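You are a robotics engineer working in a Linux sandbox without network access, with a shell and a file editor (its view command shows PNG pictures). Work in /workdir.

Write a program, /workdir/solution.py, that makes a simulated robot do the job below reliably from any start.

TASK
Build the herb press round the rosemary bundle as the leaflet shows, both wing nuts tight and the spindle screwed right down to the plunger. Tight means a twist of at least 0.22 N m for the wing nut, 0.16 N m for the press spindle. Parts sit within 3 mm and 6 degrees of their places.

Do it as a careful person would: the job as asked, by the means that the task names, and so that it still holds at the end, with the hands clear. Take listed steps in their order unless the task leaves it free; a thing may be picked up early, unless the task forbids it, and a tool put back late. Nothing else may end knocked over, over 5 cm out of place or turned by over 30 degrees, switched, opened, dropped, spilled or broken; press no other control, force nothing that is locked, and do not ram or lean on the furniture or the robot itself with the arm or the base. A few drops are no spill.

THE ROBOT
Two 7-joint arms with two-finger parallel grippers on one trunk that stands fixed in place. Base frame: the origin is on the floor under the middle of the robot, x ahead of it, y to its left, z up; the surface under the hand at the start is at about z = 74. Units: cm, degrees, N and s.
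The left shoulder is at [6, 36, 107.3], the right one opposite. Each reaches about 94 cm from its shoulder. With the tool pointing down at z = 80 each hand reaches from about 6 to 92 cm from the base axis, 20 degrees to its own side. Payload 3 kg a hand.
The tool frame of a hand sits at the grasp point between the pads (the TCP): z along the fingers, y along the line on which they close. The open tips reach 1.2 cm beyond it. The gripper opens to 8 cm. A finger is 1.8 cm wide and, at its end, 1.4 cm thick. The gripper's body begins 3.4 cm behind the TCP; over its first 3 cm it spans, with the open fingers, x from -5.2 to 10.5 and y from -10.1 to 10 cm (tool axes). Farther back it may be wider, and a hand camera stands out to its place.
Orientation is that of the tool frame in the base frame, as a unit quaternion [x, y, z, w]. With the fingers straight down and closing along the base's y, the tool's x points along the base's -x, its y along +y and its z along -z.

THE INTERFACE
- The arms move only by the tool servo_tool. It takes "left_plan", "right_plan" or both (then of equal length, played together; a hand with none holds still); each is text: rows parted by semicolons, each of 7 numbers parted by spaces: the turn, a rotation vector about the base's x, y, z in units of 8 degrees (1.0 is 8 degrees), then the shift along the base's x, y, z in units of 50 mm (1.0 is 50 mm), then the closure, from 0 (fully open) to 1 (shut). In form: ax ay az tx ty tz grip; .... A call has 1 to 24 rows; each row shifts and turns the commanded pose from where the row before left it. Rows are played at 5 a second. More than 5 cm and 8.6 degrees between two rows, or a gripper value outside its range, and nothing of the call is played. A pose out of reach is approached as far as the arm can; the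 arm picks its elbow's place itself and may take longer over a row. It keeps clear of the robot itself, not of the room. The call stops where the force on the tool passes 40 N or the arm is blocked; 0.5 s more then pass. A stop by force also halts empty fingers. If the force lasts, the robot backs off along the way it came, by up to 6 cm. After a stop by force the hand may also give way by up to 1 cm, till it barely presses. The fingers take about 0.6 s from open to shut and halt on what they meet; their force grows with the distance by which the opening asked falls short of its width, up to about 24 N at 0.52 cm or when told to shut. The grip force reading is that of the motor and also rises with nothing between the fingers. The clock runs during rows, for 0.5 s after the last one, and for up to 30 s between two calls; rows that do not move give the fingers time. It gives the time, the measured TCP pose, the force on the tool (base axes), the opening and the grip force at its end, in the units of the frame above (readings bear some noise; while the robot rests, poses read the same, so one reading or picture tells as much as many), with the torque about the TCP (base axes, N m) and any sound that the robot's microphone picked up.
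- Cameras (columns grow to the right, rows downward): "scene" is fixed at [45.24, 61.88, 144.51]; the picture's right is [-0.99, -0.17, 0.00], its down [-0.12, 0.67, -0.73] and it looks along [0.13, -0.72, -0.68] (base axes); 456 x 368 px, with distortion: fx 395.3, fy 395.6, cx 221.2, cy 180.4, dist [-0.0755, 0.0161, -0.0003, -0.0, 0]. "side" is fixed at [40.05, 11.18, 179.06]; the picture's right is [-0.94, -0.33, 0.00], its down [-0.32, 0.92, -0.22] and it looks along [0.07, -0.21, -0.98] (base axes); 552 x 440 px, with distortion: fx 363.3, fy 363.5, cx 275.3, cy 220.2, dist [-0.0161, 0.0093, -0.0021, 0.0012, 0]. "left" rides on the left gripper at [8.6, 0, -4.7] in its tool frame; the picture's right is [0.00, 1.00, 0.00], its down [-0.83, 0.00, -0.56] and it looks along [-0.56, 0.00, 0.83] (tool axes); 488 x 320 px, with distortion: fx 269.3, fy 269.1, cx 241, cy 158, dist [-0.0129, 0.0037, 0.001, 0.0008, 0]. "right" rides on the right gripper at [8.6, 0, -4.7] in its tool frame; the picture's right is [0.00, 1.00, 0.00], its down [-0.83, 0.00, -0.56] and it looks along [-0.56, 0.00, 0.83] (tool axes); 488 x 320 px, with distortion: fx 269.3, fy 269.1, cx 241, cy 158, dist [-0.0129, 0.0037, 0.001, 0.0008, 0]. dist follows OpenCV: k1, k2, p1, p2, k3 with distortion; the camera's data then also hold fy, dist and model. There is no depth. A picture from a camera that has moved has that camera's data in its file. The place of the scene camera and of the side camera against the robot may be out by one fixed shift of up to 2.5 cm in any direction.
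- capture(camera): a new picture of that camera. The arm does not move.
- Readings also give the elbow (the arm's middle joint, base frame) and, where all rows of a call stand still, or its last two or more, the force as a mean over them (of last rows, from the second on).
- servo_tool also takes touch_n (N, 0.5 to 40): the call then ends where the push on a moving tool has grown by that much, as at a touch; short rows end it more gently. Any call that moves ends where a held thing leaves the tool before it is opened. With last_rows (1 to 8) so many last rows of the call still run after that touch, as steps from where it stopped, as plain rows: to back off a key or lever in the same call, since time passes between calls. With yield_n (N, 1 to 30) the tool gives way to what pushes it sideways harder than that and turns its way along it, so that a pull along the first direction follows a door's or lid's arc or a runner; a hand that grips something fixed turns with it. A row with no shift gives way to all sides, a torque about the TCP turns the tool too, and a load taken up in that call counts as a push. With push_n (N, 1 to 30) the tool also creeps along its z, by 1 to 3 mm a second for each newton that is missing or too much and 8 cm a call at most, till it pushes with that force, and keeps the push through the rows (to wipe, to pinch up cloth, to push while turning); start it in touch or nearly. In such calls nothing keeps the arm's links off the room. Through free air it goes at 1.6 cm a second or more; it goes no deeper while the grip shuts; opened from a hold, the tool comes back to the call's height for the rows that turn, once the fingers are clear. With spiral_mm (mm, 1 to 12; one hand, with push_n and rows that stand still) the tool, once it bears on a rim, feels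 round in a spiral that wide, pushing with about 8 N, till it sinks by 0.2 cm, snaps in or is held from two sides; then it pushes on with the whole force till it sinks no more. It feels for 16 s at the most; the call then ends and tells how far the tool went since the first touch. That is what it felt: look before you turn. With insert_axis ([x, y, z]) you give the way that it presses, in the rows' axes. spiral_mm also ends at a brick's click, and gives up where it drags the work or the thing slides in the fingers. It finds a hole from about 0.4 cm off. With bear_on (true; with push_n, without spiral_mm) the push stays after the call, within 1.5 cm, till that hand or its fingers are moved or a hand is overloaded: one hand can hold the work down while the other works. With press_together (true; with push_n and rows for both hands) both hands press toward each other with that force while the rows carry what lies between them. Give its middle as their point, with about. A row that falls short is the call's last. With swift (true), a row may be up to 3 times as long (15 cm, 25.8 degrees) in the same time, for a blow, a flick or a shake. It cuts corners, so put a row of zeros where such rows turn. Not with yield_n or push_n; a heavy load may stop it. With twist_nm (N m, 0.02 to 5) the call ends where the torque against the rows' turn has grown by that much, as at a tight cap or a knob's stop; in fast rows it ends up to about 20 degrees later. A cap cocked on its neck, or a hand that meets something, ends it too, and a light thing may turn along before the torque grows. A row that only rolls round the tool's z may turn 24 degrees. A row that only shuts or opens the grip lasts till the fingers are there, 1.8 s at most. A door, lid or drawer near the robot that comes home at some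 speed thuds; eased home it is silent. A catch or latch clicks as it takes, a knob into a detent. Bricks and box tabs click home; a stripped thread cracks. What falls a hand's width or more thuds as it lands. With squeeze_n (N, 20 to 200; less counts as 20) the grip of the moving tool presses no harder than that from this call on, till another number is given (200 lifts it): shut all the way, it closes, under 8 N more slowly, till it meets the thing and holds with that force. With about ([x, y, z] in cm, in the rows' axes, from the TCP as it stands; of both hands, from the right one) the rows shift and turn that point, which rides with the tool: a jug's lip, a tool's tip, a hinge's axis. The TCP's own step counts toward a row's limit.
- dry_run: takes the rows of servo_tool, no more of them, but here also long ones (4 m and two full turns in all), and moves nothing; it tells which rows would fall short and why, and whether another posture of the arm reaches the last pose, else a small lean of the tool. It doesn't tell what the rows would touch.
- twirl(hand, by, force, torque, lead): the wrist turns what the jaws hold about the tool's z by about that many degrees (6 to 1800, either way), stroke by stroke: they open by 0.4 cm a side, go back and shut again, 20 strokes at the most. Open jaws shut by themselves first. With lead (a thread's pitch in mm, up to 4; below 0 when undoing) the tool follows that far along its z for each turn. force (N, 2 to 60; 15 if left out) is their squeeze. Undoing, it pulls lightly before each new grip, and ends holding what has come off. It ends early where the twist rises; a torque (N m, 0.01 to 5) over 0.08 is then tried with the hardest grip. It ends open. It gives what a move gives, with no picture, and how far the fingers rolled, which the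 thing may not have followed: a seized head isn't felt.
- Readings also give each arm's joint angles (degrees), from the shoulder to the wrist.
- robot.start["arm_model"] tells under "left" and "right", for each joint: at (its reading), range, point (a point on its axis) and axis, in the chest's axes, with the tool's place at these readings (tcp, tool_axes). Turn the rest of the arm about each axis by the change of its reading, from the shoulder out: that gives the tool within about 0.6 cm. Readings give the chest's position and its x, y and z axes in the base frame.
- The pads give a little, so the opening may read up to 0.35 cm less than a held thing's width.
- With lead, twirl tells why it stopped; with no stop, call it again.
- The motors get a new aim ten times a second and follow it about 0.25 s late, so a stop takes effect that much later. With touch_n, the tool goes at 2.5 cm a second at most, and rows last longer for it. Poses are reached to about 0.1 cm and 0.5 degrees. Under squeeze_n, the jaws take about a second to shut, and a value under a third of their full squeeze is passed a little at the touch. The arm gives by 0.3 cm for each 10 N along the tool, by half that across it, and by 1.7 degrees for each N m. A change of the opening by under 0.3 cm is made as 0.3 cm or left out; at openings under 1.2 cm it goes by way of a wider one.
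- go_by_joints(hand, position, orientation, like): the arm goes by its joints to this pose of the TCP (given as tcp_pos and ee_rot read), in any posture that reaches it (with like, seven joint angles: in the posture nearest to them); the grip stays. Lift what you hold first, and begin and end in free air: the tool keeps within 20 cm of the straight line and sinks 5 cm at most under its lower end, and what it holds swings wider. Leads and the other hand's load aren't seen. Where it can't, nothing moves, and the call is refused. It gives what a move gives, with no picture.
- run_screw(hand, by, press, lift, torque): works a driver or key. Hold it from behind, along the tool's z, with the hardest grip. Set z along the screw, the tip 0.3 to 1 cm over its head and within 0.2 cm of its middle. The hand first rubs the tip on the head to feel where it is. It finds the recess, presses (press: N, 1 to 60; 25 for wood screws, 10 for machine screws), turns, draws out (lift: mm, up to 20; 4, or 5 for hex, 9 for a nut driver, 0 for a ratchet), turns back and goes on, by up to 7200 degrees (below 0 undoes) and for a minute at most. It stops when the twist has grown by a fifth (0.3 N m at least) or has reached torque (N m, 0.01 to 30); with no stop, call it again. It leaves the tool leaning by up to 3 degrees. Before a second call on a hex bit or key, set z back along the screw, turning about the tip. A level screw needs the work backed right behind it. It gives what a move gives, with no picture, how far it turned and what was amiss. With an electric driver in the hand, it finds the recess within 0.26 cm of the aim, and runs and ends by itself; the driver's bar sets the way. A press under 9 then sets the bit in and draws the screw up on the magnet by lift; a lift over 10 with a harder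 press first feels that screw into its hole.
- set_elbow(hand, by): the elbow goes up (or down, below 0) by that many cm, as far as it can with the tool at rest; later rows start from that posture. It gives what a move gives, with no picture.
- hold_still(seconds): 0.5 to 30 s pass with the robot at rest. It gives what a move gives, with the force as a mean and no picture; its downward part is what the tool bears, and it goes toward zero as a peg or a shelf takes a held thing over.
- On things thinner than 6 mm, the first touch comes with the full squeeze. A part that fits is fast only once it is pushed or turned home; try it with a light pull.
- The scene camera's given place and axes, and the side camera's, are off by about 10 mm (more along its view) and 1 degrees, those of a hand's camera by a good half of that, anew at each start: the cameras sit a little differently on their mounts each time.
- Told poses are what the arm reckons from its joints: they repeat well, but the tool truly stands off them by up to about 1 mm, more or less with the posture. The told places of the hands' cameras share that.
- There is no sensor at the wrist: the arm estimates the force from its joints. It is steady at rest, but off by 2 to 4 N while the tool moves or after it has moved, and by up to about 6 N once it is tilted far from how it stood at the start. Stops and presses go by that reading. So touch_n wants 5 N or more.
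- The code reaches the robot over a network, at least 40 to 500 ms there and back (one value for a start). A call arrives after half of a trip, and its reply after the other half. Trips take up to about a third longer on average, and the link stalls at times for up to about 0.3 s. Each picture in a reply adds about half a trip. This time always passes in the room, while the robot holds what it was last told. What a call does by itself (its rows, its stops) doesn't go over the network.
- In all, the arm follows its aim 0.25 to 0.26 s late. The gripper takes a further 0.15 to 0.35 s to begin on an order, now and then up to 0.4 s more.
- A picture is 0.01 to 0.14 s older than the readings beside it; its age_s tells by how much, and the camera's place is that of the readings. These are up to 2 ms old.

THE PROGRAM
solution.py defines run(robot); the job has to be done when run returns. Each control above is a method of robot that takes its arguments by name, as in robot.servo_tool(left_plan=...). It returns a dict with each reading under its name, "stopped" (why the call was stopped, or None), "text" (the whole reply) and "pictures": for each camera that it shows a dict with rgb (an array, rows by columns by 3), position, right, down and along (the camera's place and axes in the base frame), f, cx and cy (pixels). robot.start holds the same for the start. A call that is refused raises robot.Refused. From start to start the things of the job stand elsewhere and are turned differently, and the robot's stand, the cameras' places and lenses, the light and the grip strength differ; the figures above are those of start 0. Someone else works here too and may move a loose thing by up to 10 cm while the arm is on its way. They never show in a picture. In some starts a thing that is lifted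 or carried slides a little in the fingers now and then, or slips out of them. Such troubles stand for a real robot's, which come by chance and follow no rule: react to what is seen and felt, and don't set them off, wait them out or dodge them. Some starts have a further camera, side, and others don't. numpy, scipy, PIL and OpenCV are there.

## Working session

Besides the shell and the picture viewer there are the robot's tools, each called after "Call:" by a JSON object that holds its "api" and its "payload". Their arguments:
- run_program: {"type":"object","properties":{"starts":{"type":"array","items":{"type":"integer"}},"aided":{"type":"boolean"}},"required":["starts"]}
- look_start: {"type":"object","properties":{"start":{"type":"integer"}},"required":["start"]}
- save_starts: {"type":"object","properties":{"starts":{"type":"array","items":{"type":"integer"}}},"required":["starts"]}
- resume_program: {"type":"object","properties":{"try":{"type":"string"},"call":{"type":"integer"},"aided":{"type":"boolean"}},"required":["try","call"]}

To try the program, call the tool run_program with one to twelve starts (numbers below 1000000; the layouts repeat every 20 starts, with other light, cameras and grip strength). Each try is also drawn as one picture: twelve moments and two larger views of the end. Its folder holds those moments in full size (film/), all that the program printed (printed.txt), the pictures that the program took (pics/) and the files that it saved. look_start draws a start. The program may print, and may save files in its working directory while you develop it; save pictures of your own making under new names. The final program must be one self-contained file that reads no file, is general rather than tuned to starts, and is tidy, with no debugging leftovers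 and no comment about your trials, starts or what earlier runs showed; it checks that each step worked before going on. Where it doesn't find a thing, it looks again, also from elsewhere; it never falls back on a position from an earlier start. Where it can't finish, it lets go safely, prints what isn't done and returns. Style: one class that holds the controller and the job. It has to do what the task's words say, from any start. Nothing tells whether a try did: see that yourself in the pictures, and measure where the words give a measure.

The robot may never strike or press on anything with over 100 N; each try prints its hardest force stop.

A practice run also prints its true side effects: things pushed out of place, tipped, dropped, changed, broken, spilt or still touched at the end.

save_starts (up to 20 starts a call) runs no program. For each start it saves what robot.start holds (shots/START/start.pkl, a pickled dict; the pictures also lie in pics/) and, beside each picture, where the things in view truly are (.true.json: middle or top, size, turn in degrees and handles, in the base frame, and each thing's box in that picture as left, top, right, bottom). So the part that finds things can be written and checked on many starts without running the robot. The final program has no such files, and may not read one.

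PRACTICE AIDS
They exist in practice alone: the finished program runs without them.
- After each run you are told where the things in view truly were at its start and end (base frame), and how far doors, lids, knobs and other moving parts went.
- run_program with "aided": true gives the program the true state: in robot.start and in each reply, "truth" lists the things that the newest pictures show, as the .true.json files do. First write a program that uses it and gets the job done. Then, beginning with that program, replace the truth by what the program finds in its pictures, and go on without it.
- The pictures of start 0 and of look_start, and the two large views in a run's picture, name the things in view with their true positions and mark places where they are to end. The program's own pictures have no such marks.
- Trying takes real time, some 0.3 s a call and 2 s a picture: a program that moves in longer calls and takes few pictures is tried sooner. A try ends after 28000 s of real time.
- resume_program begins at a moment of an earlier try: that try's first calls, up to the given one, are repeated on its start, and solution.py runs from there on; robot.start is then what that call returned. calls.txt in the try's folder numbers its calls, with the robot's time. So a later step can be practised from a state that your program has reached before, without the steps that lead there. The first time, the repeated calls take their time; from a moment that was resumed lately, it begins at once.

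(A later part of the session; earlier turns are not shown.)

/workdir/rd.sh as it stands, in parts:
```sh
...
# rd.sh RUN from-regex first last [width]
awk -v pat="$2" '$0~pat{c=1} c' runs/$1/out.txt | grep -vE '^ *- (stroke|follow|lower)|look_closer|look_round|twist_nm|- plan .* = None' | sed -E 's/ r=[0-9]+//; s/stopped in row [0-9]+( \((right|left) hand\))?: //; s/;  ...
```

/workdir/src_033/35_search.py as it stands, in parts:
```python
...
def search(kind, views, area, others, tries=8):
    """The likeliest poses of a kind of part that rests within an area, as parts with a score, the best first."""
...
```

Call:
{"api": "run_program", "payload": {"starts": [340,341,342,343,344,345,346,347,348,349,350,351], "aided": true}}

```text
start 340: the program ran to its end; ended at 382 s after 235 calls; force stops 0; side effects: none; picture: runs/034_start340/film.png
truly, at the start (base frame, cm): press base middle [67.1, -14.5, 81.5], turned 77.0 degrees; drip pan middle [47.1, 20.8, 76.4], turned -82.0 degrees; drain disc middle [72.7, 10.5, 75.8], turned 24.0 degrees; sieve tube middle [60.8, 27.9, 77.8], turned 63.0 degrees; rosemary bundle middle [69.9, 19.7, 77.3], turned 152.0 degrees; red plunger middle [63.9, 8.5, 76.5], turned -78.0 degrees; wooden crossbar middle [49.8, -44.9, 75.7], turned -86.0 degrees; black sleeve middle [67.2, -35.6, 80.3], turned -86.0 degrees; black sleeve middle [67.7, -42.6, 80.3], turned -86.0 degrees; wing nut middle [61.2, -33.8, 75.6], turned -163.0 degrees; wing nut middle [61.7, -42.4, 75.6], turned 18.0 degrees; press spindle middle [77.1, -46.2, 76.0], turned 22.0 degrees; parts board middle [60.8, -45.1, 76.1], turned -86.0 degrees; parts board middle [59.1, 16.7, 74.4], turned -78.0 degrees
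truly, at the end (base frame, cm): press base middle [67.1, -14.5, 81.5], turned 77.0 degrees; drip pan middle [47.1, 20.8, 76.4], turned -82.0 degrees; drain disc middle [72.7, 10.5, 75.8], turned 24.0 degrees; sieve tube middle [60.8, 27.9, 77.8], turned 63.0 degrees; rosemary bundle middle [69.9, 19.7, 77.3], turned 152.0 degrees; red plunger middle [63.9, 8.5, 76.5], turned -78.0 degrees; wooden crossbar middle [50.6, -45.4, 75.7], turned -88.0 degrees; black sleeve middle [68.2, -36.7, 80.3], turned -88.0 degrees; black sleeve middle [68.4, -43.7, 80.3], turned -89.0 degrees; wing nut middle [60.6, -37.6, 75.6], turned -136.0 degrees; wing nut middle [58.5, -46.0, 75.9], turned -170.0 degrees; press spindle middle [77.6, -46.2, 76.0], turned 78.0 degrees; parts board middle [61.5, -46.0, 76.1], turned -88.0 degrees; folded teal t-shirt middle [65.3, 59.6, 76.9], turned -89.0 degrees; folded grey t-shirt middle [67.0, 60.1, 74.9], turned -91.0 degrees
upright after 3
Not fitted: pan, disc, tube, bundle, plunger, sleeve, sleeve, crossbar, nut, nut, spindle.
t 382.4 real 1027 MB 334

start 341: the program ran to its end; ended at 551 s after 275 calls; force stops 0; side effects: none; picture: runs/034_start341/film.png
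truly, at the start (base frame, cm): press base middle [58.7, -4.3, 81.5], turned 26.0 degrees; drip pan middle [47.9, 17.8, 76.3], turned -179.0 degrees; drain disc middle [48.4, 32.4, 75.8], turned 139.0 degrees; sieve tube middle [69.6, 33.9, 77.8], turned 16.0 degrees; rosemary bundle middle [70.9, 23.9, 77.3], turned -93.0 degrees; red plunger middle [59.9, 18.6, 76.5], turned 42.0 degrees; wooden crossbar middle [51.7, -36.8, 75.7], turned -96.0 degrees; black sleeve middle [67.5, -26.9, 80.3], turned -91.0 degrees; black sleeve middle [67.3, -33.9, 80.3], turned -91.0 degrees; wing nut middle [58.9, -24.6, 75.6], turned -85.0 degrees; wing nut middle [60.7, -37.1, 75.6], turned -37.0 degrees; press spindle middle [71.1, -41.0, 76.4], turned 0.0 degrees; parts board middle [58.7, 31.5, 74.4], turned -94.0 degrees; parts board middle [60.3, -35.7, 76.1], turned -91.0 degrees; leaflet middle [91.4, 0.3, 87.3], turned -93.0 degrees
truly, at the end (base frame, cm): press base middle [58.7, -4.3, 81.5], turned 26.0 degrees; drip pan middle [47.9, 17.8, 76.3], turned -179.0 degrees; drain disc middle [48.4, 32.4, 75.8], turned 139.0 degrees; sieve tube middle [69.6, 33.9, 77.8], turned 16.0 degrees; rosemary bundle middle [70.9, 23.9, 77.3], turned -93.0 degrees; red plunger middle [59.9, 18.6, 76.5], turned 42.0 degrees; wooden crossbar middle [51.7, -37.0, 75.7], turned -96.0 degrees; black sleeve middle [67.5, -27.1, 80.3], turned -90.0 degrees; black sleeve middle [67.4, -34.1, 80.3], turned -91.0 degrees; wing nut middle [60.0, -29.4, 75.6], turned -5.0 degrees; wing nut middle [58.2, -35.9, 75.6], turned -94.0 degrees; press spindle middle [71.1, -41.1, 76.4], turned 0.0 degrees; parts board middle [60.3, -36.0, 76.1], turned -91.0 degrees; parts board middle [58.7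, 31.5, 74.4], turned -94.0 degrees; folded teal t-shirt middle [65.3, 69.6, 76.9], turned -89.0 degrees; folded grey t-shirt middle [67.0, 70.1, 74.9], turned -91.0 degrees
Not fitted: pan, disc, tube, bundle, plunger, sleeve, sleeve, crossbar, nut, nut, spindle.
t 550.5 real 1186 MB 316

start 342: the program ran to its end; ended at 215 s after 111 calls; force stops 0; side effects: none; picture: runs/034_start342/film.png
truly, at the start (base frame, cm): press base middle [59.2, 6.9, 81.5], turned -162.0 degrees; drip pan middle [41.6, 32.2, 76.4], turned 89.0 degrees; drain disc middle [61.1, 45.4, 75.8], turned 11.0 degrees; sieve tube middle [52.5, 36.2, 77.8], turned -72.0 degrees; rosemary bundle middle [61.4, 36.2, 77.3], turned -134.0 degrees; red plunger middle [61.3, 27.1, 76.5], turned 116.0 degrees; wooden crossbar middle [44.9, -23.6, 75.7], turned 104.0 degrees; black sleeve middle [63.3, -22.1, 80.3], turned -99.0 degrees; black sleeve middle [62.2, -29.0, 80.3], turned -99.0 degrees; wing nut middle [54.5, -18.1, 75.6], turned -127.0 degrees; wing nut middle [56.0, -29.4, 75.6], turned -130.0 degrees; press spindle middle [72.4, -31.3, 75.9], turned 174.0 degrees; parts board middle [55.0, -29.9, 76.1], turned -99.0 degrees; parts board middle [51.7, 36.3, 74.4], turned -90.0 degrees; leaflet middle [87.5, 0.2, 87.3], turned -93.0 degrees
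truly, at the end (base frame, cm): press base middle [59.2, 6.9, 81.5], turned -162.0 degrees; drip pan middle [41.6, 32.2, 76.4], turned 89.0 degrees; drain disc middle [61.1, 45.4, 75.8], turned 11.0 degrees; sieve tube middle [52.5, 36.2, 77.8], turned -72.0 degrees; rosemary bundle middle [61.4, 36.2, 77.3], turned -134.0 degrees; red plunger middle [61.3, 27.1, 76.5], turned 116.0 degrees; wooden crossbar middle [45.0, -23.6, 75.7], turned 104.0 degrees; black sleeve middle [63.3, -22.1, 80.3], turned -99.0 degrees; black sleeve middle [62.2, -29.0, 80.3], turned -99.0 degrees; wing nut middle [54.2, -19.0, 75.9], turned -15.0 degrees; wing nut middle [53.4, -25.8, 75.9], turned -129.0 degrees; press spindle middle [72.4, -31.3, 75.9], turned 173.0 degrees; parts board middle [51.7, 36.3, 74.4], turned -90.0 degrees; parts board middle [55.0, -29.9, 76.1], turned -99.0 degrees; folded teal t-shirt middle [60.3, 74.6, 76.9], turned -89.0 degrees; folded grey t-shirt middle [62.0, 75.1, 74.9], turned -91.0 degrees
upright after 1
upright after 2
Not fitted: pan, disc, tube, bundle, plunger, sleeve, sleeve, crossbar, nut, nut, spindle.
t 215.2 real 645 MB 283

start 343: the program ran to its end; ended at 318 s after 200 calls; force stops 0; side effects: none; picture: runs/034_start343/film.png
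truly, at the start (base frame, cm): press base middle [76.7, 2.9, 81.5], turned -10.0 degrees; drip pan middle [59.7, 23.2, 76.4], turned 114.0 degrees; drain disc middle [86.0, 33.1, 75.8], turned 88.0 degrees; sieve tube middle [75.1, 42.2, 77.8], turned 31.0 degrees; rosemary bundle middle [76.0, 29.1, 77.3], turned -55.0 degrees; red plunger middle [75.8, 19.2, 76.5], turned 97.0 degrees; wooden crossbar middle [69.4, -38.9, 75.7], turned -58.0 degrees; black sleeve middle [81.0, -17.8, 80.3], turned -92.0 degrees; black sleeve middle [80.7, -24.8, 80.3], turned -92.0 degrees; wing nut middle [70.1, -13.3, 75.6], turned -171.0 degrees; wing nut middle [72.8, -22.9, 75.6], turned -155.0 degrees; press spindle middle [85.0, -28.8, 76.4], turned 89.0 degrees; parts board middle [73.6, -26.5, 76.1], turned -92.0 degrees; parts board middle [74.7, 31.9, 74.4], turned -96.0 degrees
truly, at the end (base frame, cm): press base middle [76.7, 2.9, 81.5], turned -10.0 degrees; drip pan middle [59.7, 23.2, 76.4], turned 114.0 degrees; drain disc middle [86.0, 33.1, 75.8], turned 88.0 degrees; sieve tube middle [75.1, 42.2, 77.8], turned 31.0 degrees; rosemary bundle middle [76.0, 29.1, 77.3], turned -55.0 degrees; red plunger middle [75.8, 19.2, 76.5], turned 97.0 degrees; wooden crossbar middle [69.1, -39.0, 75.7], turned -57.0 degrees; black sleeve middle [80.4, -17.8, 80.3], turned -93.0 degrees; black sleeve middle [80.2, -24.7, 80.3], turned -92.0 degrees; wing nut middle [61.6, -16.0, 75.9], turned 10.0 degrees; wing nut middle [71.3, -24.1, 75.6], turned -121.0 degrees; press spindle middle [84.6, -28.8, 76.4], turned 89.0 degrees
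upright after 2
Not fitted: pan, disc, tube, bundle, plunger, sleeve, sleeve, crossbar, nut, nut, spindle.
t 317.6 real 926 MB 258

start 344: the program ran to its end; ended at 394 s after 252 calls; force stops 0; side effects: none; picture: runs/034_start344/film.png
truly, at the start (base frame, cm): press base middle [62.2, -6.2, 81.5], turned 150.0 degrees; drip pan middle [51.2, 19.8, 76.4], turned -177.0 degrees; drain disc middle [57.3, 36.3, 75.8], turned 94.0 degrees; sieve tube middle [75.1, 29.3, 77.8], turned 31.0 degrees; rosemary bundle middle [77.6, 18.3, 77.3], turned 33.0 degrees; red plunger middle [66.4, 12.1, 76.5], turned 166.0 degrees; wooden crossbar middle [50.0, -40.0, 75.6], turned 75.0 degrees; black sleeve middle [73.8, -32.7, 80.3], turned -94.0 degrees; black sleeve middle [73.3, -39.6, 80.3], turned -94.0 degrees; wing nut middle [62.5, -29.5, 75.6], turned 64.0 degrees; wing nut middle [66.9, -43.2, 75.6], turned -151.0 degrees; press spindle middle [72.9, -52.8, 76.2], turned -155.0 degrees; parts board middle [66.2, -41.2, 76.1], turned -94.0 degrees; parts board middle [63.2, 24.9, 74.4], turned -89.0 degrees; leaflet middle [95.9, -16.2, 87.3], turned -93.0 degrees
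truly, at the end (base frame, cm): press base middle [62.2, -6.2, 81.5], turned 150.0 degrees; drip pan middle [51.2, 19.8, 76.4], turned -177.0 degrees; drain disc middle [57.3, 36.3, 75.8], turned 94.0 degrees; sieve tube middle [75.1, 29.3, 77.8], turned 31.0 degrees; rosemary bundle middle [77.6, 18.3, 77.3], turned 33.0 degrees; red plunger middle [66.4, 12.1, 76.5], turned 166.0 degrees; wooden crossbar middle [49.6, -40.0, 75.5], turned 77.0 degrees; black sleeve middle [73.6, -32.6, 80.3], turned -94.0 degrees; black sleeve middle [73.1, -39.6, 80.3], turned -94.0 degrees; wing nut middle [59.7, -33.2, 75.6], turned 31.0 degrees; wing nut middle [61.2, -40.9, 75.6], turned -7.0 degrees; press spindle middle [72.7, -52.8, 76.2], turned -155.0 degrees; parts board middle [66.0, -41.1, 76.1], turned -94.0 degrees; folded teal t-shirt middle [70.3, 64.6, 76.9], turned -89.0 degrees; parts board middle [63.2, 24.9, 74.4], turned -89.0 degrees; folded grey t-shirt middle [72.0, 65.1, 74.9], turned -91.0 degrees
Not fitted: pan, disc, tube, bundle, plunger, sleeve, sleeve, crossbar, nut, nut, spindle.
t 393.5 real 1141 MB 260

start 345: the program ran to its end; ended at 149 s after 70 calls; force stops 0; side effects: none; picture: runs/034_start345/film.png
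truly, at the start (base frame, cm): press base middle [58.5, -14.2, 81.5], turned 140.0 degrees; drip pan middle [47.6, 12.5, 76.4], turned 35.0 degrees; drain disc middle [54.7, 24.3, 75.8], turned -148.0 degrees; sieve tube middle [64.4, 20.7, 77.8], turned -66.0 degrees; rosemary bundle middle [61.5, 13.8, 77.3], turned -102.0 degrees; red plunger middle [62.0, 4.3, 76.5], turned 59.0 degrees; wooden crossbar middle [47.8, -45.8, 75.7], turned 88.0 degrees; black sleeve middle [67.1, -32.7, 80.3], turned -87.0 degrees; black sleeve middle [67.5, -39.7, 80.3], turned -87.0 degrees; wing nut middle [54.7, -39.5, 75.6], turned -101.0 degrees; wing nut middle [58.1, -41.7, 75.9], turned -87.0 degrees; press spindle middle [65.9, -56.1, 76.0], turned -27.0 degrees; parts board middle [58.8, 15.4, 74.4], turned -102.0 degrees; leaflet middle [91.6, -5.1, 87.3], turned -95.0 degrees; parts board middle [60.7, -42.1, 76.1], turned -87.0 degrees
truly, at the end (base frame, cm): press base middle [58.5, -14.2, 81.5], turned 140.0 degrees; drip pan middle [47.6, 12.5, 76.4], turned 35.0 degrees; drain disc middle [54.7, 24.3, 75.8], turned -148.0 degrees; sieve tube middle [64.4, 20.7, 77.8], turned -66.0 degrees; rosemary bundle middle [61.5, 13.8, 77.3], turned -102.0 degrees; wooden crossbar middle [47.8, -45.8, 75.7], turned 88.0 degrees; black sleeve middle [67.1, -32.7, 80.3], turned -87.0 degrees; black sleeve middle [67.5, -39.7, 80.3], turned -87.0 degrees; wing nut middle [55.3, -31.4, 75.9], turned -5.0 degrees; wing nut middle [58.1, -41.7, 75.9], turned -87.0 degrees; press spindle middle [65.9, -56.1, 76.0], turned -27.0 degrees; parts board middle [60.7, -42.1, 76.1], turned -87.0 degrees; folded teal t-shirt middle [65.3, 59.6, 76.9], turned -89.0 degrees; folded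 grey t-shirt middle [67.0, 60.1, 74.9], turned -91.0 degrees
upright after 1
upright after 0
Not fitted: pan, disc, tube, bundle, plunger, sleeve, sleeve, crossbar, nut, nut, spindle.
t 149.0 real 522 MB 260

start 346: the program ran to its end; ended at 163 s after 78 calls; force stops 0; side effects: none; picture: runs/034_start346/film.png
truly, at the start (base frame, cm): press base middle [71.8, -2.2, 81.5], turned 108.0 degrees; drip pan middle [57.2, 23.2, 76.4], turned 96.0 degrees; drain disc middle [53.4, 40.1, 75.7], turned -138.0 degrees; sieve tube middle [54.3, 12.6, 77.5], turned -79.0 degrees; rosemary bundle middle [79.1, 30.3, 77.3], turned 176.0 degrees; red plunger middle [79.1, 19.4, 76.5], turned -163.0 degrees; wooden crossbar middle [59.4, -37.8, 75.7], turned 115.0 degrees; black sleeve middle [75.5, -22.1, 80.3], turned -80.0 degrees; black sleeve middle [76.7, -29.0, 80.3], turned -80.0 degrees; wing nut middle [62.1, -22.3, 75.6], turned -58.0 degrees; wing nut middle [67.6, -32.1, 75.9], turned -80.0 degrees; press spindle middle [69.8, -40.8, 76.4], turned 114.0 degrees; parts board middle [70.2, -32.2, 76.1], turned -80.0 degrees; parts board middle [69.1, 26.7, 74.4], turned -89.0 degrees
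truly, at the end (base frame, cm): press base middle [71.8, -2.2, 81.5], turned 108.0 degrees; drip pan middle [57.2, 23.2, 76.4], turned 96.0 degrees; drain disc middle [53.4, 40.1, 75.7], turned -138.0 degrees; sieve tube middle [54.3, 12.6, 77.5], turned -79.0 degrees; rosemary bundle middle [79.1, 30.3, 77.3], turned 176.0 degrees; red plunger middle [79.1, 19.4, 76.5], turned -163.0 degrees; wooden crossbar middle [59.4, -37.9, 75.7], turned 115.0 degrees; black sleeve middle [75.6, -22.2, 80.3], turned -80.0 degrees; black sleeve middle [76.8, -29.1, 80.3], turned -80.0 degrees; wing nut middle [61.5, -23.1, 75.9], turned 20.0 degrees; wing nut middle [67.7, -32.2, 75.9], turned -80.0 degrees; press spindle middle [68.4, -41.3, 76.4], turned 180.0 degrees; parts board middle [70.2, -32.3, 76.1], turned -80.0 degrees; parts board middle [69.1, 26.7, 74.4], turned -89.0 degrees
upright after 1
upright after 0
Not fitted: pan, disc, tube, bundle, plunger, sleeve, sleeve, crossbar, nut, nut, spindle.
t 162.8 real 569 MB 275

start 347: the program ran to its end; ended at 309 s after 156 calls; force stops 0; side effects: none; picture: runs/034_start347/film.png
truly, at the start (base frame, cm): press base middle [70.0, 1.5, 81.5], turned -156.0 degrees; drip pan middle [57.9, 27.9, 76.4], turned 33.0 degrees; drain disc middle [77.0, 35.9, 75.8], turned 119.0 degrees; sieve tube middle [83.6, 24.0, 77.8], turned 109.0 degrees; rosemary bundle middle [73.5, 24.4, 77.3], turned 87.0 degrees; red plunger middle [74.2, 18.5, 76.5], turned -91.0 degrees; wooden crossbar middle [59.4, -30.6, 75.7], turned 98.0 degrees; black sleeve middle [76.9, -16.3, 80.3], turned -84.0 degrees; black sleeve middle [77.7, -23.2, 80.3], turned -84.0 degrees; wing nut middle [65.5, -12.7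, 75.6], turned -63.0 degrees; wing nut middle [68.6, -18.9, 75.6], turned 124.0 degrees; press spindle middle [76.8, -37.0, 76.4], turned 126.0 degrees; parts board middle [70.9, -25.9, 76.1], turned -84.0 degrees; parts board middle [71.3, 27.5, 74.4], turned -91.0 degrees
truly, at the end (base frame, cm): press base middle [70.0, 1.5, 81.5], turned -156.0 degrees; drip pan middle [57.9, 27.9, 76.4], turned 33.0 degrees; drain disc middle [77.0, 35.9, 75.8], turned 119.0 degrees; sieve tube middle [83.6, 24.0, 77.8], turned 109.0 degrees; rosemary bundle middle [73.5, 24.4, 77.3], turned 87.0 degrees; red plunger middle [74.2, 18.5, 76.5], turned -91.0 degrees; wooden crossbar middle [59.4, -30.5, 75.7], turned 98.0 degrees; black sleeve middle [77.0, -16.2, 80.3], turned -84.0 degrees; black sleeve middle [77.7, -23.1, 80.3], turned -84.0 degrees; wing nut middle [67.2, -11.4, 75.1], turned -27.0 degrees; wing nut middle [68.5, -21.2, 75.6], turned -114.0 degrees; press spindle middle [76.8, -36.9, 76.4], turned 127.0 degrees; parts board middle [71.3, 27.5, 74.4], turned -91.0 degrees
upright after 0
Not fitted: pan, disc, tube, bundle, plunger, sleeve, sleeve, crossbar, nut, nut, spindle.
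t 309.3 real 854 MB 253

start 348: the program ran to its end; ended at 346 s after 192 calls; force stops 0; side effects: none; picture: runs/034_start348/film.png
truly, at the start (base frame, cm): press base middle [62.9, -7.2, 81.5], turned 143.0 degrees; drip pan middle [61.3, 20.4, 76.4], turned 158.0 degrees; drain disc middle [74.8, 29.7, 75.8], turned -2.0 degrees; sieve tube middle [53.6, 35.9, 77.8], turned 94.0 degrees; rosemary bundle middle [71.6, 17.5, 77.3], turned 15.0 degrees; red plunger middle [64.8, 9.4, 76.5], turned -8.0 degrees; wooden crossbar middle [80.1, -42.0, 75.7], turned -69.0 degrees; black sleeve middle [70.8, -30.0, 80.3], turned -84.0 degrees; black sleeve middle [71.6, -37.0, 80.3], turned -84.0 degrees; wing nut middle [51.6, -31.7, 75.6], turned -86.0 degrees; wing nut middle [61.0, -46.5, 75.6], turned 7.0 degrees; press spindle middle [71.0, -49.5, 76.4], turned 127.0 degrees; parts board middle [64.6, 22.2, 74.4], turned -100.0 degrees; parts board middle [64.9, -39.7, 76.1], turned -84.0 degrees; leaflet middle [94.8, -6.8, 87.3], turned -91.0 degrees
truly, at the end (base frame, cm): press base middle [62.9, -7.2, 81.5], turned 143.0 degrees; drip pan middle [61.3, 20.4, 76.4], turned 158.0 degrees; drain disc middle [74.8, 29.7, 75.8], turned -2.0 degrees; sieve tube middle [53.6, 35.9, 77.8], turned 94.0 degrees; rosemary bundle middle [71.6, 17.5, 77.3], turned 15.0 degrees; red plunger middle [64.8, 9.4, 76.5], turned -8.0 degrees; wooden crossbar middle [79.7, -41.9, 75.7], turned -68.0 degrees; black sleeve middle [70.1, -29.9, 80.3], turned -82.0 degrees; black sleeve middle [70.9, -36.8, 80.3], turned -82.0 degrees; wing nut middle [51.3, -31.3, 75.9], turned -124.0 degrees; wing nut middle [59.9, -40.1, 75.6], turned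 -54.0 degrees; press spindle middle [70.6, -49.5, 76.4], turned 129.0 degrees; parts board middle [64.2, -39.7, 76.1], turned -83.0 degrees; folded teal t-shirt middle [70.4, 64.6, 76.9], turned -89.0 degrees; folded grey t-shirt middle [72.1, 65.1, 74.9], turned -91.0 degrees; parts board middle [64.6, 22.2, 74.4], turned -100.0 degrees
upright after 1
Not fitted: pan, disc, tube, bundle, plunger, sleeve, sleeve, crossbar, nut, nut, spindle.
t 345.4 real 972 MB 277

start 349: the program ran to its end; ended at 325 s after 173 calls; force stops 0; side effects: none; picture: runs/034_start349/film.png
truly, at the start (base frame, cm): press base middle [54.8, -4.2, 81.5], turned -156.0 degrees; drip pan middle [61.9, 15.9, 76.4], turned -178.0 degrees; drain disc middle [71.7, 31.7, 75.8], turned -24.0 degrees; sieve tube middle [66.6, 42.6, 77.5], turned -143.0 degrees; rosemary bundle middle [64.3, 26.7, 77.3], turned -88.0 degrees; red plunger middle [71.5, 22.7, 76.5], turned -168.0 degrees; wooden crossbar middle [50.6, -28.2, 75.7], turned -97.0 degrees; black sleeve middle [68.6, -23.7, 80.3], turned -92.0 degrees; black sleeve middle [68.4, -30.7, 80.3], turned -92.0 degrees; wing nut middle [57.2, -20.4, 75.6], turned 17.0 degrees; wing nut middle [61.9, -36.8, 75.6], turned -136.0 degrees; press spindle middle [68.5, -40.0, 76.4], turned -89.0 degrees; parts board middle [61.3, 27.6, 74.4], turned -88.0 degrees; parts board middle [61.4, -32.5, 76.1], turned -92.0 degrees
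truly, at the end (base frame, cm): press base middle [54.8, -4.2, 81.5], turned -156.0 degrees; drip pan middle [61.9, 15.9, 76.4], turned -178.0 degrees; drain disc middle [71.7, 31.7, 75.8], turned -24.0 degrees; sieve tube middle [66.6, 42.6, 77.5], turned -143.0 degrees; rosemary bundle middle [64.3, 26.7, 77.3], turned -88.0 degrees; red plunger middle [71.5, 22.7, 76.5], turned -168.0 degrees; wooden crossbar middle [50.7, -28.1, 75.7], turned -97.0 degrees; black sleeve middle [68.8, -23.7, 80.3], turned -92.0 degrees; black sleeve middle [68.6, -30.7, 80.3], turned -92.0 degrees; wing nut middle [60.2, -17.9, 75.1], turned 148.0 degrees; wing nut middle [56.8, -37.2, 75.6], turned -75.0 degrees; press spindle middle [72.1, -40.1, 76.4], turned 34.0 degrees; parts board middle [61.6, -32.5, 76.1], turned -92.0 degrees; parts board middle [61.3, 27.6, 74.4], turned -88.0 degrees; folded teal t-shirt middle [65.4, 69.6, 76.9], turned -89.0 degrees; folded grey t-shirt middle [67.1, 70.1, 74.9], turned -91.0 degrees
upright after 1
Not fitted: pan, disc, tube, bundle, plunger, sleeve, sleeve, crossbar, nut, nut, spindle.
t 325.0 real 906 MB 296

start 350: the program ran to its end; ended at 333 s after 198 calls; force stops 0; side effects: none; picture: runs/034_start350/film.png
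truly, at the start (base frame, cm): press base middle [81.1, -12.3, 81.5], turned -16.0 degrees; drip pan middle [60.4, 3.5, 76.4], turned -9.0 degrees; drain disc middle [82.7, 23.8, 75.8], turned -108.0 degrees; sieve tube middle [72.2, 26.3, 77.8], turned -169.0 degrees; rosemary bundle middle [77.7, 9.7, 77.3], turned 92.0 degrees; red plunger middle [84.1, 4.2, 76.5], turned 149.0 degrees; wooden crossbar middle [65.9, -38.3, 75.7], turned -89.0 degrees; black sleeve middle [83.8, -30.1, 80.3], turned -89.0 degrees; black sleeve middle [83.9, -37.1, 80.3], turned -89.0 degrees; wing nut middle [79.1, -31.2, 75.6], turned -142.0 degrees; wing nut middle [78.3, -35.7, 75.6], turned 174.0 degrees; press spindle middle [85.4, -42.9, 76.4], turned 143.0 degrees; parts board middle [72.8, 13.5, 74.4], turned -93.0 degrees; parts board middle [76.9, -39.2, 76.1], turned -89.0 degrees
truly, at the end (base frame, cm): press base middle [81.1, -12.3, 81.5], turned -16.0 degrees; drip pan middle [60.4, 3.5, 76.4], turned -9.0 degrees; drain disc middle [82.7, 23.8, 75.8], turned -108.0 degrees; sieve tube middle [72.2, 26.3, 77.8], turned -169.0 degrees; rosemary bundle middle [77.7, 9.7, 77.3], turned 92.0 degrees; red plunger middle [84.1, 4.2, 76.5], turned 149.0 degrees; wooden crossbar middle [65.9, -38.3, 75.7], turned -89.0 degrees; black sleeve middle [83.8, -30.1, 80.3], turned -89.0 degrees; black sleeve middle [75.0, -41.7, 80.3], turned -90.0 degrees; wing nut middle [72.1, -31.8, 75.6], turned -123.0 degrees; wing nut middle [78.3, -36.8, 75.9], turned 139.0 degrees; press spindle middle [84.4, -44.0, 76.4], turned -151.0 degrees; parts board middle [77.0, -39.1, 76.1], turned -89.0 degrees
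upright after 3
Not fitted: pan, disc, tube, bundle, plunger, sleeve, sleeve, crossbar, nut, nut, spindle.
t 332.5 real 926 MB 294

start 351: the program ran to its end; ended at 443 s after 270 calls; force stops 0; side effects: none; picture: runs/034_start351/film.png
truly, at the start (base frame, cm): press base middle [63.8, 2.8, 81.5], turned -89.0 degrees; drip pan middle [45.0, 26.7, 76.4], turned -115.0 degrees; drain disc middle [60.0, 26.6, 75.8], turned -75.0 degrees; sieve tube middle [66.2, 45.3, 77.8], turned 89.0 degrees; rosemary bundle middle [69.1, 28.7, 77.3], turned -15.0 degrees; red plunger middle [72.6, 17.8, 76.2], turned 137.0 degrees; wooden crossbar middle [46.9, -37.0, 75.7], turned 130.0 degrees; black sleeve middle [65.8, -20.6, 80.3], turned -87.0 degrees; black sleeve middle [66.2, -27.6, 80.3], turned -87.0 degrees; wing nut middle [53.6, -23.5, 75.6], turned 167.0 degrees; wing nut middle [59.4, -30.7, 75.6], turned 148.0 degrees; press spindle middle [69.7, -35.3, 76.4], turned 118.0 degrees; parts board middle [59.4, -30.0, 76.1], turned -87.0 degrees; parts board middle [57.7, 32.8, 74.4], turned -92.0 degrees; leaflet middle [90.8, -8.4, 87.3], turned -88.0 degrees
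truly, at the end (base frame, cm): press base middle [63.8, 2.8, 81.5], turned -89.0 degrees; drip pan middle [45.0, 26.7, 76.4], turned -115.0 degrees; drain disc middle [60.0, 26.6, 75.8], turned -75.0 degrees; sieve tube middle [66.2, 45.3, 77.8], turned 89.0 degrees; rosemary bundle middle [69.1, 28.7, 77.3], turned -15.0 degrees; red plunger middle [72.6, 17.8, 76.2], turned 137.0 degrees; wooden crossbar middle [47.0, -36.7, 75.7], turned 130.0 degrees; black sleeve middle [66.2, -20.4, 80.3], turned -87.0 degrees; black sleeve middle [66.5, -27.4, 80.3], turned -87.0 degrees; wing nut middle [54.9, -22.4, 75.6], turned -93.0 degrees; wing nut middle [57.4, -29.5, 75.6], turned -120.0 degrees; press spindle middle [69.8, -35.1, 76.4], turned 118.0 degrees; parts board middle [57.7, 32.8, 74.4], turned -92.0 degrees; parts board middle [59.6, -29.7, 76.1], turned -88.0 degrees; folded teal t-shirt middle [65.3, 74.6, 76.9], turned -89.0 degrees; folded grey t-shirt middle [67.0, 75.1, 74.9], turned -91.0 degrees
Not fitted: pan, disc, tube, bundle, plunger, sleeve, sleeve, crossbar, nut, nut, spindle.
t 442.6 real 1133 MB 257
```

```bash
cd /workdir && for s in 340 341 344 351; do echo == $s; grep -E 'NUT|STANCE|UPRIGHT|measure_load|< put|< insert|< grasp|confirm nut|< find|> set_down|heard|> let_go' runs/034_start$s/out.txt | sed -E 's/ yaw -?[0-9]+\/-?[0-9]+//g; s/ r=[0-9]+//; s/ sc 1.00//g; s/^ +//' | cut -c1-190 | head -36; done
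```

```text
== 340
NUT nut [61.63 -42.43 75.70] tilt 88.7 sc 0.79 ERR [-0.07 -0.03 0.10] ttilt 90
< find = True nut [61.66 -42.40 75.57] tilt 89.3 ERR [-0.04 0.00 -0.03] ttilt 90
- confirm nut [61.66 -42.40 75.57] tilt 89.4 ERR [-0.04 0.00 -0.03] ttilt 90 view19 = True nut [61.66 -42.40 75.57] tilt 89.4 ERR [-0.04 0.00 -0.03] ttilt 90 rate 1.04
< grasp = True 
- measure_load view20 = True nut [63.15 -41.42 81.51] tilt 86.0 ERR [1.05 1.18 -0.09] ttilt 90 held [-1.92 0.87 0.51] ax [-0.00 -1.00 -0.06] x [0.87 0.03 -0.50] 0.87 [0.87]
> set_down on right board [8.0 3.0 9.0] t=99.2 n=44
- measure_load view21 = True nut [58.60 -45.37 78.62] tilt 97.4 ERR [1.40 -0.07 -0.08] ttilt 90 held [-1.97 0.68 0.30] ax [0.12 -0.98 0.15] x [0.86 0.03 -0.51] 0.74 [0.74]
< put = False 
< put = False 
< put = False 
< put = False 
< put = False 
< put = False 
< put = False 
< find = True nut [58.02 -45.80 75.42] tilt 119.1 ERR [0.02 0.00 -0.18] ttilt 122
< find = True nut [62.15 -34.36 75.56] tilt 90.3 ERR [-0.05 0.04 -0.04] ttilt 90
STANCE 90
- confirm nut [57.99 -45.81 75.51] tilt 122.1 ERR [-0.01 -0.01 -0.09] ttilt 122 view28 = True nut [57.99 -45.81 75.51] tilt 122.1 ERR [-0.01 -0.01 -0.09] ttilt 122 rate 1.09
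< grasp = True 
- measure_load view29 = True nut [57.97 -45.78 81.45] tilt 122.0 ERR [-0.03 -0.08 -0.05] ttilt 122 held [-1.12 0.00 0.39] ax [0.96 0.00 0.28] x [0.01 -1.00 -0.03] 1.21 [0.41]
- measure_load view30 = True nut [56.48 -47.95 78.52] tilt 90.2 ERR [-0.12 -0.05 0.02] ttilt 91 held [-1.12 0.00 0.39] ax [0.96 0.00 0.28] x [0.01 -1.00 -0.03] 1.12 []
< insert = True 
< put = True 
> let_go on right board [2.5 -4.5 0.8] t=157.5 n=79
- confirm nut [56.43 -47.70 75.64] tilt 90.0 ERR [-0.07 -0.00 0.04] ttilt 90 view31 = True nut [56.43 -47.70 75.64] tilt 90.0 ERR [-0.07 -0.00 0.04] ttilt 90 rate 0.9
< find = True sleeve [68.75 -43.81 80.24] tilt 0.0 ERR [-0.05 -0.01 -0.06] ttilt 0
< find = True sleeve [68.46 -36.84 80.24] tilt 0.0 ERR [-0.04 -0.04 -0.06] ttilt 0
< find = True crossbar [50.77 -45.52 75.65] tilt 0.0 ERR [-0.03 -0.02 -0.05] ttilt 0
< find = True spindle [77.48 -46.36 75.92] tilt 67.7 ERR [-0.02 -0.06 -0.08] ttilt 68
STANCE 20
- confirm nut [56.38 -47.74 75.64] tilt 90.0 ERR [-0.12 -0.04 0.04] ttilt 90 view44 = True nut [56.38 -47.74 75.64] tilt 90.0 ERR [-0.12 -0.04 0.04] ttilt 90 rate 0.8
< grasp = True 
- measure_load view45 = True nut [56.36 -47.73 81.50] tilt 88.5 ERR [-0.14 -0.03 0.00] ttilt 90 held [-0.88 -0.14 1.02] ax [0.93 0.10 -0.36] x [0.08 -0.99 -0.06] 0.93 [0.9]
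< put = False 
> set_down on right board [8.0 3.0 9.0] t=223.3 n=118
< put = False 
== 341
NUT nut [58.93 -24.50 75.66] tilt 89.7 sc 0.79 ERR [0.03 0.10 0.06] ttilt 90
< find = True nut [58.92 -24.55 75.56] tilt 89.9 ERR [0.02 0.05 -0.04] ttilt 90
STANCE 20
- confirm nut [58.92 -24.57 75.55] tilt 89.3 ERR [0.02 0.03 -0.05] ttilt 90 view19 = True nut [58.92 -24.57 75.55] tilt 89.3 ERR [0.02 0.03 -0.05] ttilt 90 rate 1.16
< grasp = True 
- measure_load view20 = True nut [59.00 -24.55 81.48] tilt 89.2 ERR [0.00 0.05 -0.02] ttilt 90 held [-0.92 0.00 0.99] ax [0.94 -0.00 -0.34] x [-0.11 -0.95 -0.29] 1.21 []
. 51 l24  p=[59.33, -24.99, 88.01] F=[0.6, -0.5, -1.4] M=-0.14 w=0.0 g=34.8 q=[47 63 -60 59 -49] STOP heard: thud | stopped in row 24 (left hand): the held thing left the tool; the commanded
< put = False 
< find = True nut [56.33 -25.12 75.55] tilt 122.7 ERR [0.03 0.08 -0.05] ttilt 122
- confirm nut [56.34 -25.14 75.52] tilt 122.6 ERR [0.04 0.06 -0.08] ttilt 122 view31 = True nut [56.34 -25.14 75.52] tilt 122.6 ERR [0.04 0.06 -0.08] ttilt 122 rate 1.03
< grasp = True 
- measure_load view32 = True nut [56.32 -25.12 81.57] tilt 122.4 ERR [0.02 0.08 0.07] ttilt 122 held [1.42 -0.52 -0.07] ax [-0.79 0.29 0.54] x [0.35 0.94 0.01] 1.25 []
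> set_down on right board [8.0 3.0 9.0] t=200.8 n=84
- measure_load view33 = True nut [60.72 -26.16 78.36] tilt 122.6 ERR [-0.08 -0.06 -0.04] ttilt 122 held [1.42 -0.52 -0.07] ax [-0.79 0.29 0.54] x [0.35 0.94 0.01] 1.19 []
< insert = True 
< put = True 
> let_go on right board [-10.0 0.5 0.8] t=214.4 n=90
- confirm nut [60.82 -25.93 75.57] tilt 122.6 ERR [-0.08 0.07 -0.03] ttilt 122 view34 = True nut [60.82 -25.93 75.57] tilt 122.6 ERR [-0.08 0.07 -0.03] ttilt 122 rate 0.93
- confirm nut [60.80 -25.98 75.57] tilt 122.6 ERR [-0.10 0.02 -0.03] ttilt 122 view35 = True nut [60.80 -25.98 75.57] tilt 122.6 ERR [-0.10 0.02 -0.03] ttilt 122 rate 1.03
< grasp = True 
- measure_load view36 = True nut [60.80 -25.95 81.50] tilt 122.6 ERR [-0.10 0.05 -0.00] ttilt 122 held [0.51 0.00 -0.12] ax [-0.84 0.00 0.54] x [0.00 1.00 0.01] 1.27 [0.98]
> set_down on right board [8.0 3.0 9.0] t=235.7 n=103
- measure_load view37 = True nut [60.71 -26.05 78.37] tilt 122.7 ERR [-0.09 0.05 -0.03] ttilt 122 held [0.51 0.00 -0.12] ax [-0.84 0.00 0.54] x [0.00 1.00 0.01] 1.19 []
< insert = True 
< put = True 
> let_go on right board [-10.0 0.5 0.8] t=245.9 n=109
- confirm nut [60.75 -26.10 75.57] tilt 122.6 sc 0.00 ERR [0.35 -0.30 -0.03] ttilt 90 view38 = False nut [60.75 -26.10 75.57] tilt 122.6 sc 0.00 ERR [0.35 -0.30 -0.03] ttilt 90 rate 0.38
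< find = True nut [60.35 -25.72 75.50] tilt 89.7 ERR [-0.05 0.08 -0.10] ttilt 90
STANCE 90
- confirm nut [60.35 -25.73 75.51] tilt 89.8 ERR [-0.05 0.07 -0.09] ttilt 90 view42 = True nut [60.35 -25.73 75.51] tilt 89.8 ERR [-0.05 0.07 -0.09] ttilt 90 rate 1.17
< grasp = True 
< find = True nut [61.32 -28.68 75.50] tilt 122.5 ERR [0.02 0.02 -0.10] ttilt 122
- confirm nut [61.31 -28.69 75.50] tilt 122.6 ERR [0.01 0.01 -0.10] ttilt 122 view52 = True nut [61.31 -28.69 75.50] tilt 122.6 ERR [0.01 0.01 -0.10] ttilt 122 rate 0.96
< grasp = True 
- measure_load view53 = True nut [61.36 -28.64 81.40] tilt 122.8 ERR [0.36 0.86 -0.10] ttilt 118 held [1.07 1.07 -0.04] ax [-0.59 -0.59 0.54] x [-0.71 0.70 -0.01] 0.61 [0.61]
> set_down on right board [8.0 3.0 9.0] t=342.6 n=155
== 344
NUT nut [66.98 -43.17 75.63] tilt 88.2 sc 0.74 ERR [0.08 0.03 0.03] ttilt 90
< find = True nut [66.92 -43.18 75.64] tilt 88.5 ERR [0.02 0.02 0.04] ttilt 90
- confirm nut [66.94 -43.19 75.62] tilt 88.5 ERR [0.04 0.01 0.02] ttilt 90 view19 = True nut [66.94 -43.19 75.62] tilt 88.5 ERR [0.04 0.01 0.02] ttilt 90 rate 1.0
< grasp = True 
- measure_load view20 = True nut [67.05 -43.40 81.61] tilt 102.1 ERR [0.55 -0.10 0.01] ttilt 91 held [0.93 -0.87 0.21] ax [-0.64 0.73 0.24] x [0.77 0.59 0.26] 0.33 [0.19]
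> set_down on right board [8.0 3.0 9.0] t=101.5 n=45
- measure_load view21 = True nut [64.03 -41.00 78.43] tilt 102.2 ERR [-0.17 -0.50 -0.07] ttilt 91 held [0.93 -0.87 0.21] ax [-0.64 0.73 0.24] x [0.77 0.59 0.26] 0.78 [0.28]
< insert = True 
< put = True 
> let_go on right board [0.0 -2.0 0.8] t=115.1 n=51
- confirm nut [64.06 -41.06 75.64] tilt 102.2 sc 0.00 ERR [-0.04 -0.66 0.04] ttilt 90 view22 = False nut [64.06 -41.06 75.64] tilt 102.2 sc 0.00 ERR [-0.04 -0.66 0.04] ttilt 90 rate 0.41
< find = True nut [64.06 -40.41 75.62] tilt 89.5 ERR [-0.04 -0.01 0.02] ttilt 90
STANCE 90
- confirm nut [64.06 -40.41 75.62] tilt 89.8 ERR [-0.04 -0.01 0.02] ttilt 90 view26 = True nut [64.06 -40.41 75.62] tilt 89.8 ERR [-0.04 -0.01 0.02] ttilt 90 rate 1.04
< grasp = True 
- measure_load view27 = True nut [63.94 -40.42 81.53] tilt 89.8 ERR [-0.06 -0.02 0.03] ttilt 90 held [1.40 0.00 0.41] ax [-1.00 0.00 -0.00] x [-0.00 0.95 0.30] 1.14 [0.81]
- measure_load view28 = True nut [61.51 -40.85 78.39] tilt 90.1 ERR [0.01 0.05 -0.01] ttilt 90 held [1.40 0.00 0.41] ax [-1.00 0.00 -0.00] x [-0.00 0.95 0.30] 0.94 []
< insert = True 
< put = True 
> let_go on right board [0.0 -4.5 0.8] t=154.9 n=77
- confirm nut [61.59 -40.81 75.64] tilt 90.0 ERR [-0.01 -0.01 0.04] ttilt 90 view29 = True nut [61.59 -40.81 75.64] tilt 90.0 ERR [-0.01 -0.01 0.04] ttilt 90 rate 0.94
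STANCE 90
- confirm nut [61.57 -40.89 75.64] tilt 90.0 ERR [-0.03 -0.09 0.04] ttilt 90 view30 = True nut [61.57 -40.89 75.64] tilt 90.0 ERR [-0.03 -0.09 0.04] ttilt 90 rate 1.14
< grasp = True 
- measure_load view31 = True nut [61.52 -40.87 81.65] tilt 89.7 ERR [-0.08 -0.07 0.15] ttilt 90 held [-0.95 0.00 0.90] ax [0.94 -0.00 -0.34] x [0.10 -0.95 0.29] 1.12 [0.73]
- measure_load view32 = True nut [61.52 -40.90 78.33] tilt 90.3 ERR [-0.08 -0.10 0.13] ttilt 91 held [-0.95 0.00 0.90] ax [0.94 -0.00 -0.34] x [0.10 -0.95 0.29] 1.18 []
< insert = True 
< put = True 
> let_go on right board [0.0 -4.5 0.8] t=186.6 n=99
- confirm nut [61.60 -40.91 75.64] tilt 90.0 ERR [-0.00 -0.01 0.04] ttilt 90 view33 = True nut [61.60 -40.91 75.64] tilt 90.0 ERR [-0.00 -0.01 0.04] ttilt 90 rate 1.12
STANCE 90
- confirm nut [61.63 -40.89 75.64] tilt 90.0 ERR [0.03 0.01 0.04] ttilt 90 view34 = True nut [61.63 -40.89 75.64] tilt 90.0 ERR [0.03 0.01 0.04] ttilt 90 rate 1.14
< grasp = True 
- measure_load view35 = True nut [61.61 -40.82 81.66] tilt 89.7 ERR [0.01 -0.02 0.16] ttilt 89 held [-0.95 0.00 0.90] ax [0.94 0.00 -0.34] x [0.10 -0.95 0.29] 1.12 [0.73]
- measure_load view36 = True nut [61.48 -41.09 78.38] tilt 90.0 ERR [-0.02 0.01 0.08] ttilt 90 held [-0.95 0.00 0.90] ax [0.94 0.00 -0.34] x [0.10 -0.95 0.29] 1.16 []
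< insert = True 
== 351
NUT nut [59.41 -30.68 75.57] tilt 87.2 sc 0.79 ERR [0.01 0.02 -0.03] ttilt 90
< find = True nut [59.41 -30.74 75.61] tilt 90.0 ERR [0.01 -0.04 0.01] ttilt 90
STANCE 90
- confirm nut [59.42 -30.73 75.63] tilt 90.1 ERR [0.02 -0.03 0.03] ttilt 90 view19 = True nut [59.42 -30.73 75.63] tilt 90.1 ERR [0.02 -0.03 0.03] ttilt 90 rate 1.04
< grasp = True 
- measure_load view20 = True nut [59.40 -30.78 81.59] tilt 89.9 ERR [0.00 -0.08 -0.01] ttilt 90 held [1.40 0.00 0.40] ax [-1.00 0.00 -0.00] x [-0.00 0.95 0.31] 1.10 [1.11]
- measure_load view21 = True nut [57.17 -30.18 78.45] tilt 90.0 ERR [0.07 -0.08 0.05] ttilt 90 held [1.40 0.00 0.40] ax [-1.00 0.00 -0.00] x [-0.00 0.95 0.31] 1.04 []
< insert = True 
< put = True 
> let_go on right board [0.0 -2.0 0.8] t=112.5 n=53
- confirm nut [57.23 -30.15 75.64] tilt 90.0 ERR [0.03 -0.05 0.04] ttilt 90 view22 = True nut [57.23 -30.15 75.64] tilt 90.0 ERR [0.03 -0.05 0.04] ttilt 90 rate 0.9
STANCE 20
- confirm nut [57.20 -30.10 75.64] tilt 90.0 ERR [0.00 0.00 0.04] ttilt 90 view23 = True nut [57.20 -30.10 75.64] tilt 90.0 ERR [0.00 0.00 0.04] ttilt 90 rate 0.97
< grasp = True 
- measure_load view24 = True nut [57.21 -30.09 81.63] tilt 89.8 ERR [-0.09 0.01 0.13] ttilt 90 held [-0.95 -0.00 0.90] ax [0.94 0.00 -0.34] x [0.11 -0.95 0.29] 1.15 []
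< put = False 
> set_down on right board [8.0 3.0 9.0] t=146.5 n=71
< put = False 
< put = False 
< put = False 
< put = False 
< put = False 
< put = False 
< put = False 
< put = False 
< put = False 
< put = False 
< put = False 
< put = False 
- measure_load view25 = True nut [57.15 -30.01 78.46] tilt 90.3 ERR [-0.05 0.09 0.06] ttilt 90 held [-0.95 -0.00 0.90] ax [0.94 0.00 -0.34] x [0.11 -0.95 0.29] 1.04 [1.0]
< insert = True 
< put = True 
> let_go on right board [0.0 -2.0 0.8] t=155.7 n=77
- confirm nut [57.07 -29.94 75.64] tilt 90.0 ERR [-0.03 0.06 0.04] ttilt 90 view26 = True nut [57.07 -29.94 75.64] tilt 90.0 ERR [-0.03 0.06 0.04] ttilt 90 rate 1.0
STANCE 20
- confirm nut [57.05 -29.95 75.64] tilt 90.0 ERR [-0.05 0.05 0.04] ttilt 90 view27 = True nut [57.05 -29.95 75.64] tilt 90.0 ERR [-0.05 0.05 0.04] ttilt 90 rate 1.01
```

```bash
cd /workdir && cat > t73.py <<'EOF'
import glob,re,sys
for d in sorted(glob.glob('runs/'+sys.argv[1])):
    L=open(d+'/out.txt').read().split('\n'); out=[]
    for l in L:
        if 'NUT ' in l: out.append('\n    N'+re.search(r'ttilt (\d+)',l).group(1))
        if 'STANCE' in l: out.append('S'+l.split()[-1])
        if '> grasp' in l: out.append('g'+re.search(r'glean (-?\d+)',l).group(1)+l.split('way(')[1][0])
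        if '< grasp = False' in l: out.append('GF')
        if '< put = False' in l and out[-1]!='pF': out.append('pF')
        if 'thud' in l: out.append('thud')
        if '> set_down' in l: out.append('sd')
        if '> let_go' in l: out.append('LG')
        if '- confirm nut' in l and out and out[-1]=='LG':
            m=re.findall(r'tilt ([\d.]+).*?ttilt (\d+)',l)[-1]; out.append(f'({float(m[0]):.0f}->{m[1]})')
        if 'UPRIGHT' in l: out.append('UP')
    print(d[5:],' '.join(out))
EOF
python t73.py '034_*'
```

```text
034_start340 
    N90 g90r sd pF S90 g106r LG (90->90) S20 g70r pF sd pF LG (27->0) UP 
    N90 g90r sd LG (91->90) S20 g70r pF sd pF LG (90->90) S20 g70r pF sd pF LG (90->90) S20 g70r pF sd pF LG (90->90) S20 g70r pF sd pF LG (90->90)
034_start341 
    N90 S20 g70l thud pF g-123r sd LG (123->122) g-123r sd LG (123->90) S90 g-106r g-123r sd LG (123->122) 
    N90 S90 g90r LG (90->90) S90 g90r LG (90->90) S90 g90r S90 g90r LG (90->90) S90 g90r LG (90->90)
034_start342 
    N90 S20 g70r LG (20->0) UP 
    N90 g90r sd pF LG (89->90) S90 g90r UP
034_start343 
    N90 g90r sd LG (79->90) S90 g70r LG (90->90) S90 g70r LG (90->90) S90 g70r LG (90->90) S90 g70r LG (90->90) 
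    N90 S90 g-90r LG (90->90) S20 g70r LG (20->0) UP
034_start344 
    N90 g-90r sd LG (102->90) S90 g-90r LG (90->90) S90 g70r LG (90->90) S90 g70r LG (90->90) S90 g70r LG (90->90) 
    N90 S90 g-106r LG (90->90) S90 g90r LG (90->90) S90 g90r LG (90->90) S90 g90r LG (90->90) S90 g90r LG (90->90)
034_start345 
    N90 S20 g70r LG (20->0) UP 
    N0 UP
034_start346 
    N90 S20 g70r LG (20->0) UP 
    N0 UP
034_start347 
    N90 S90 g-90r LG (90->90) S90 g70r LG (90->90) S20 g70l pF sd pF LG (90->90) S20 g70l pF sd pF LG (90->90) S20 g70r pF sd pF LG (90->90) 
    N0 UP
034_start348 
    N90 S90 g90r LG (90->90) S20 g70r pF sd pF LG (90->90) S20 g70r pF sd pF S90 g-106r LG (90->90) S20 g70r pF sd pF LG (90->90) 
    N90 S20 g70r LG (20->0) UP
034_start349 
    N90 g90r sd thud pF UP 
    N90 g-75r sd LG g-90r sd LG (91->90) S90 g90r LG (90->90) S90 g90r LG (90->90)
034_start350 
    N90 g0r sd LG g-90r UP 
    N90 S90 g70r LG (90->90) S90 g90r LG (90->90) S90 g90r LG (90->90) S90 g90r LG (90->90) S90 g90r LG (90->90)
034_start351 
    N90 S90 g-90r LG (90->90) S20 g70l pF sd pF LG (90->90) S20 g70l pF sd pF LG (90->90) S20 g70l pF sd pF LG (90->90) S20 g70l pF sd pF LG (90->90) 
    N90 S90 g-90r LG (90->90) S90 g90r LG (90->90) S90 g90r LG (90->90) S90 g90r LG (90->90) S90 g90r LG (90->90)
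```

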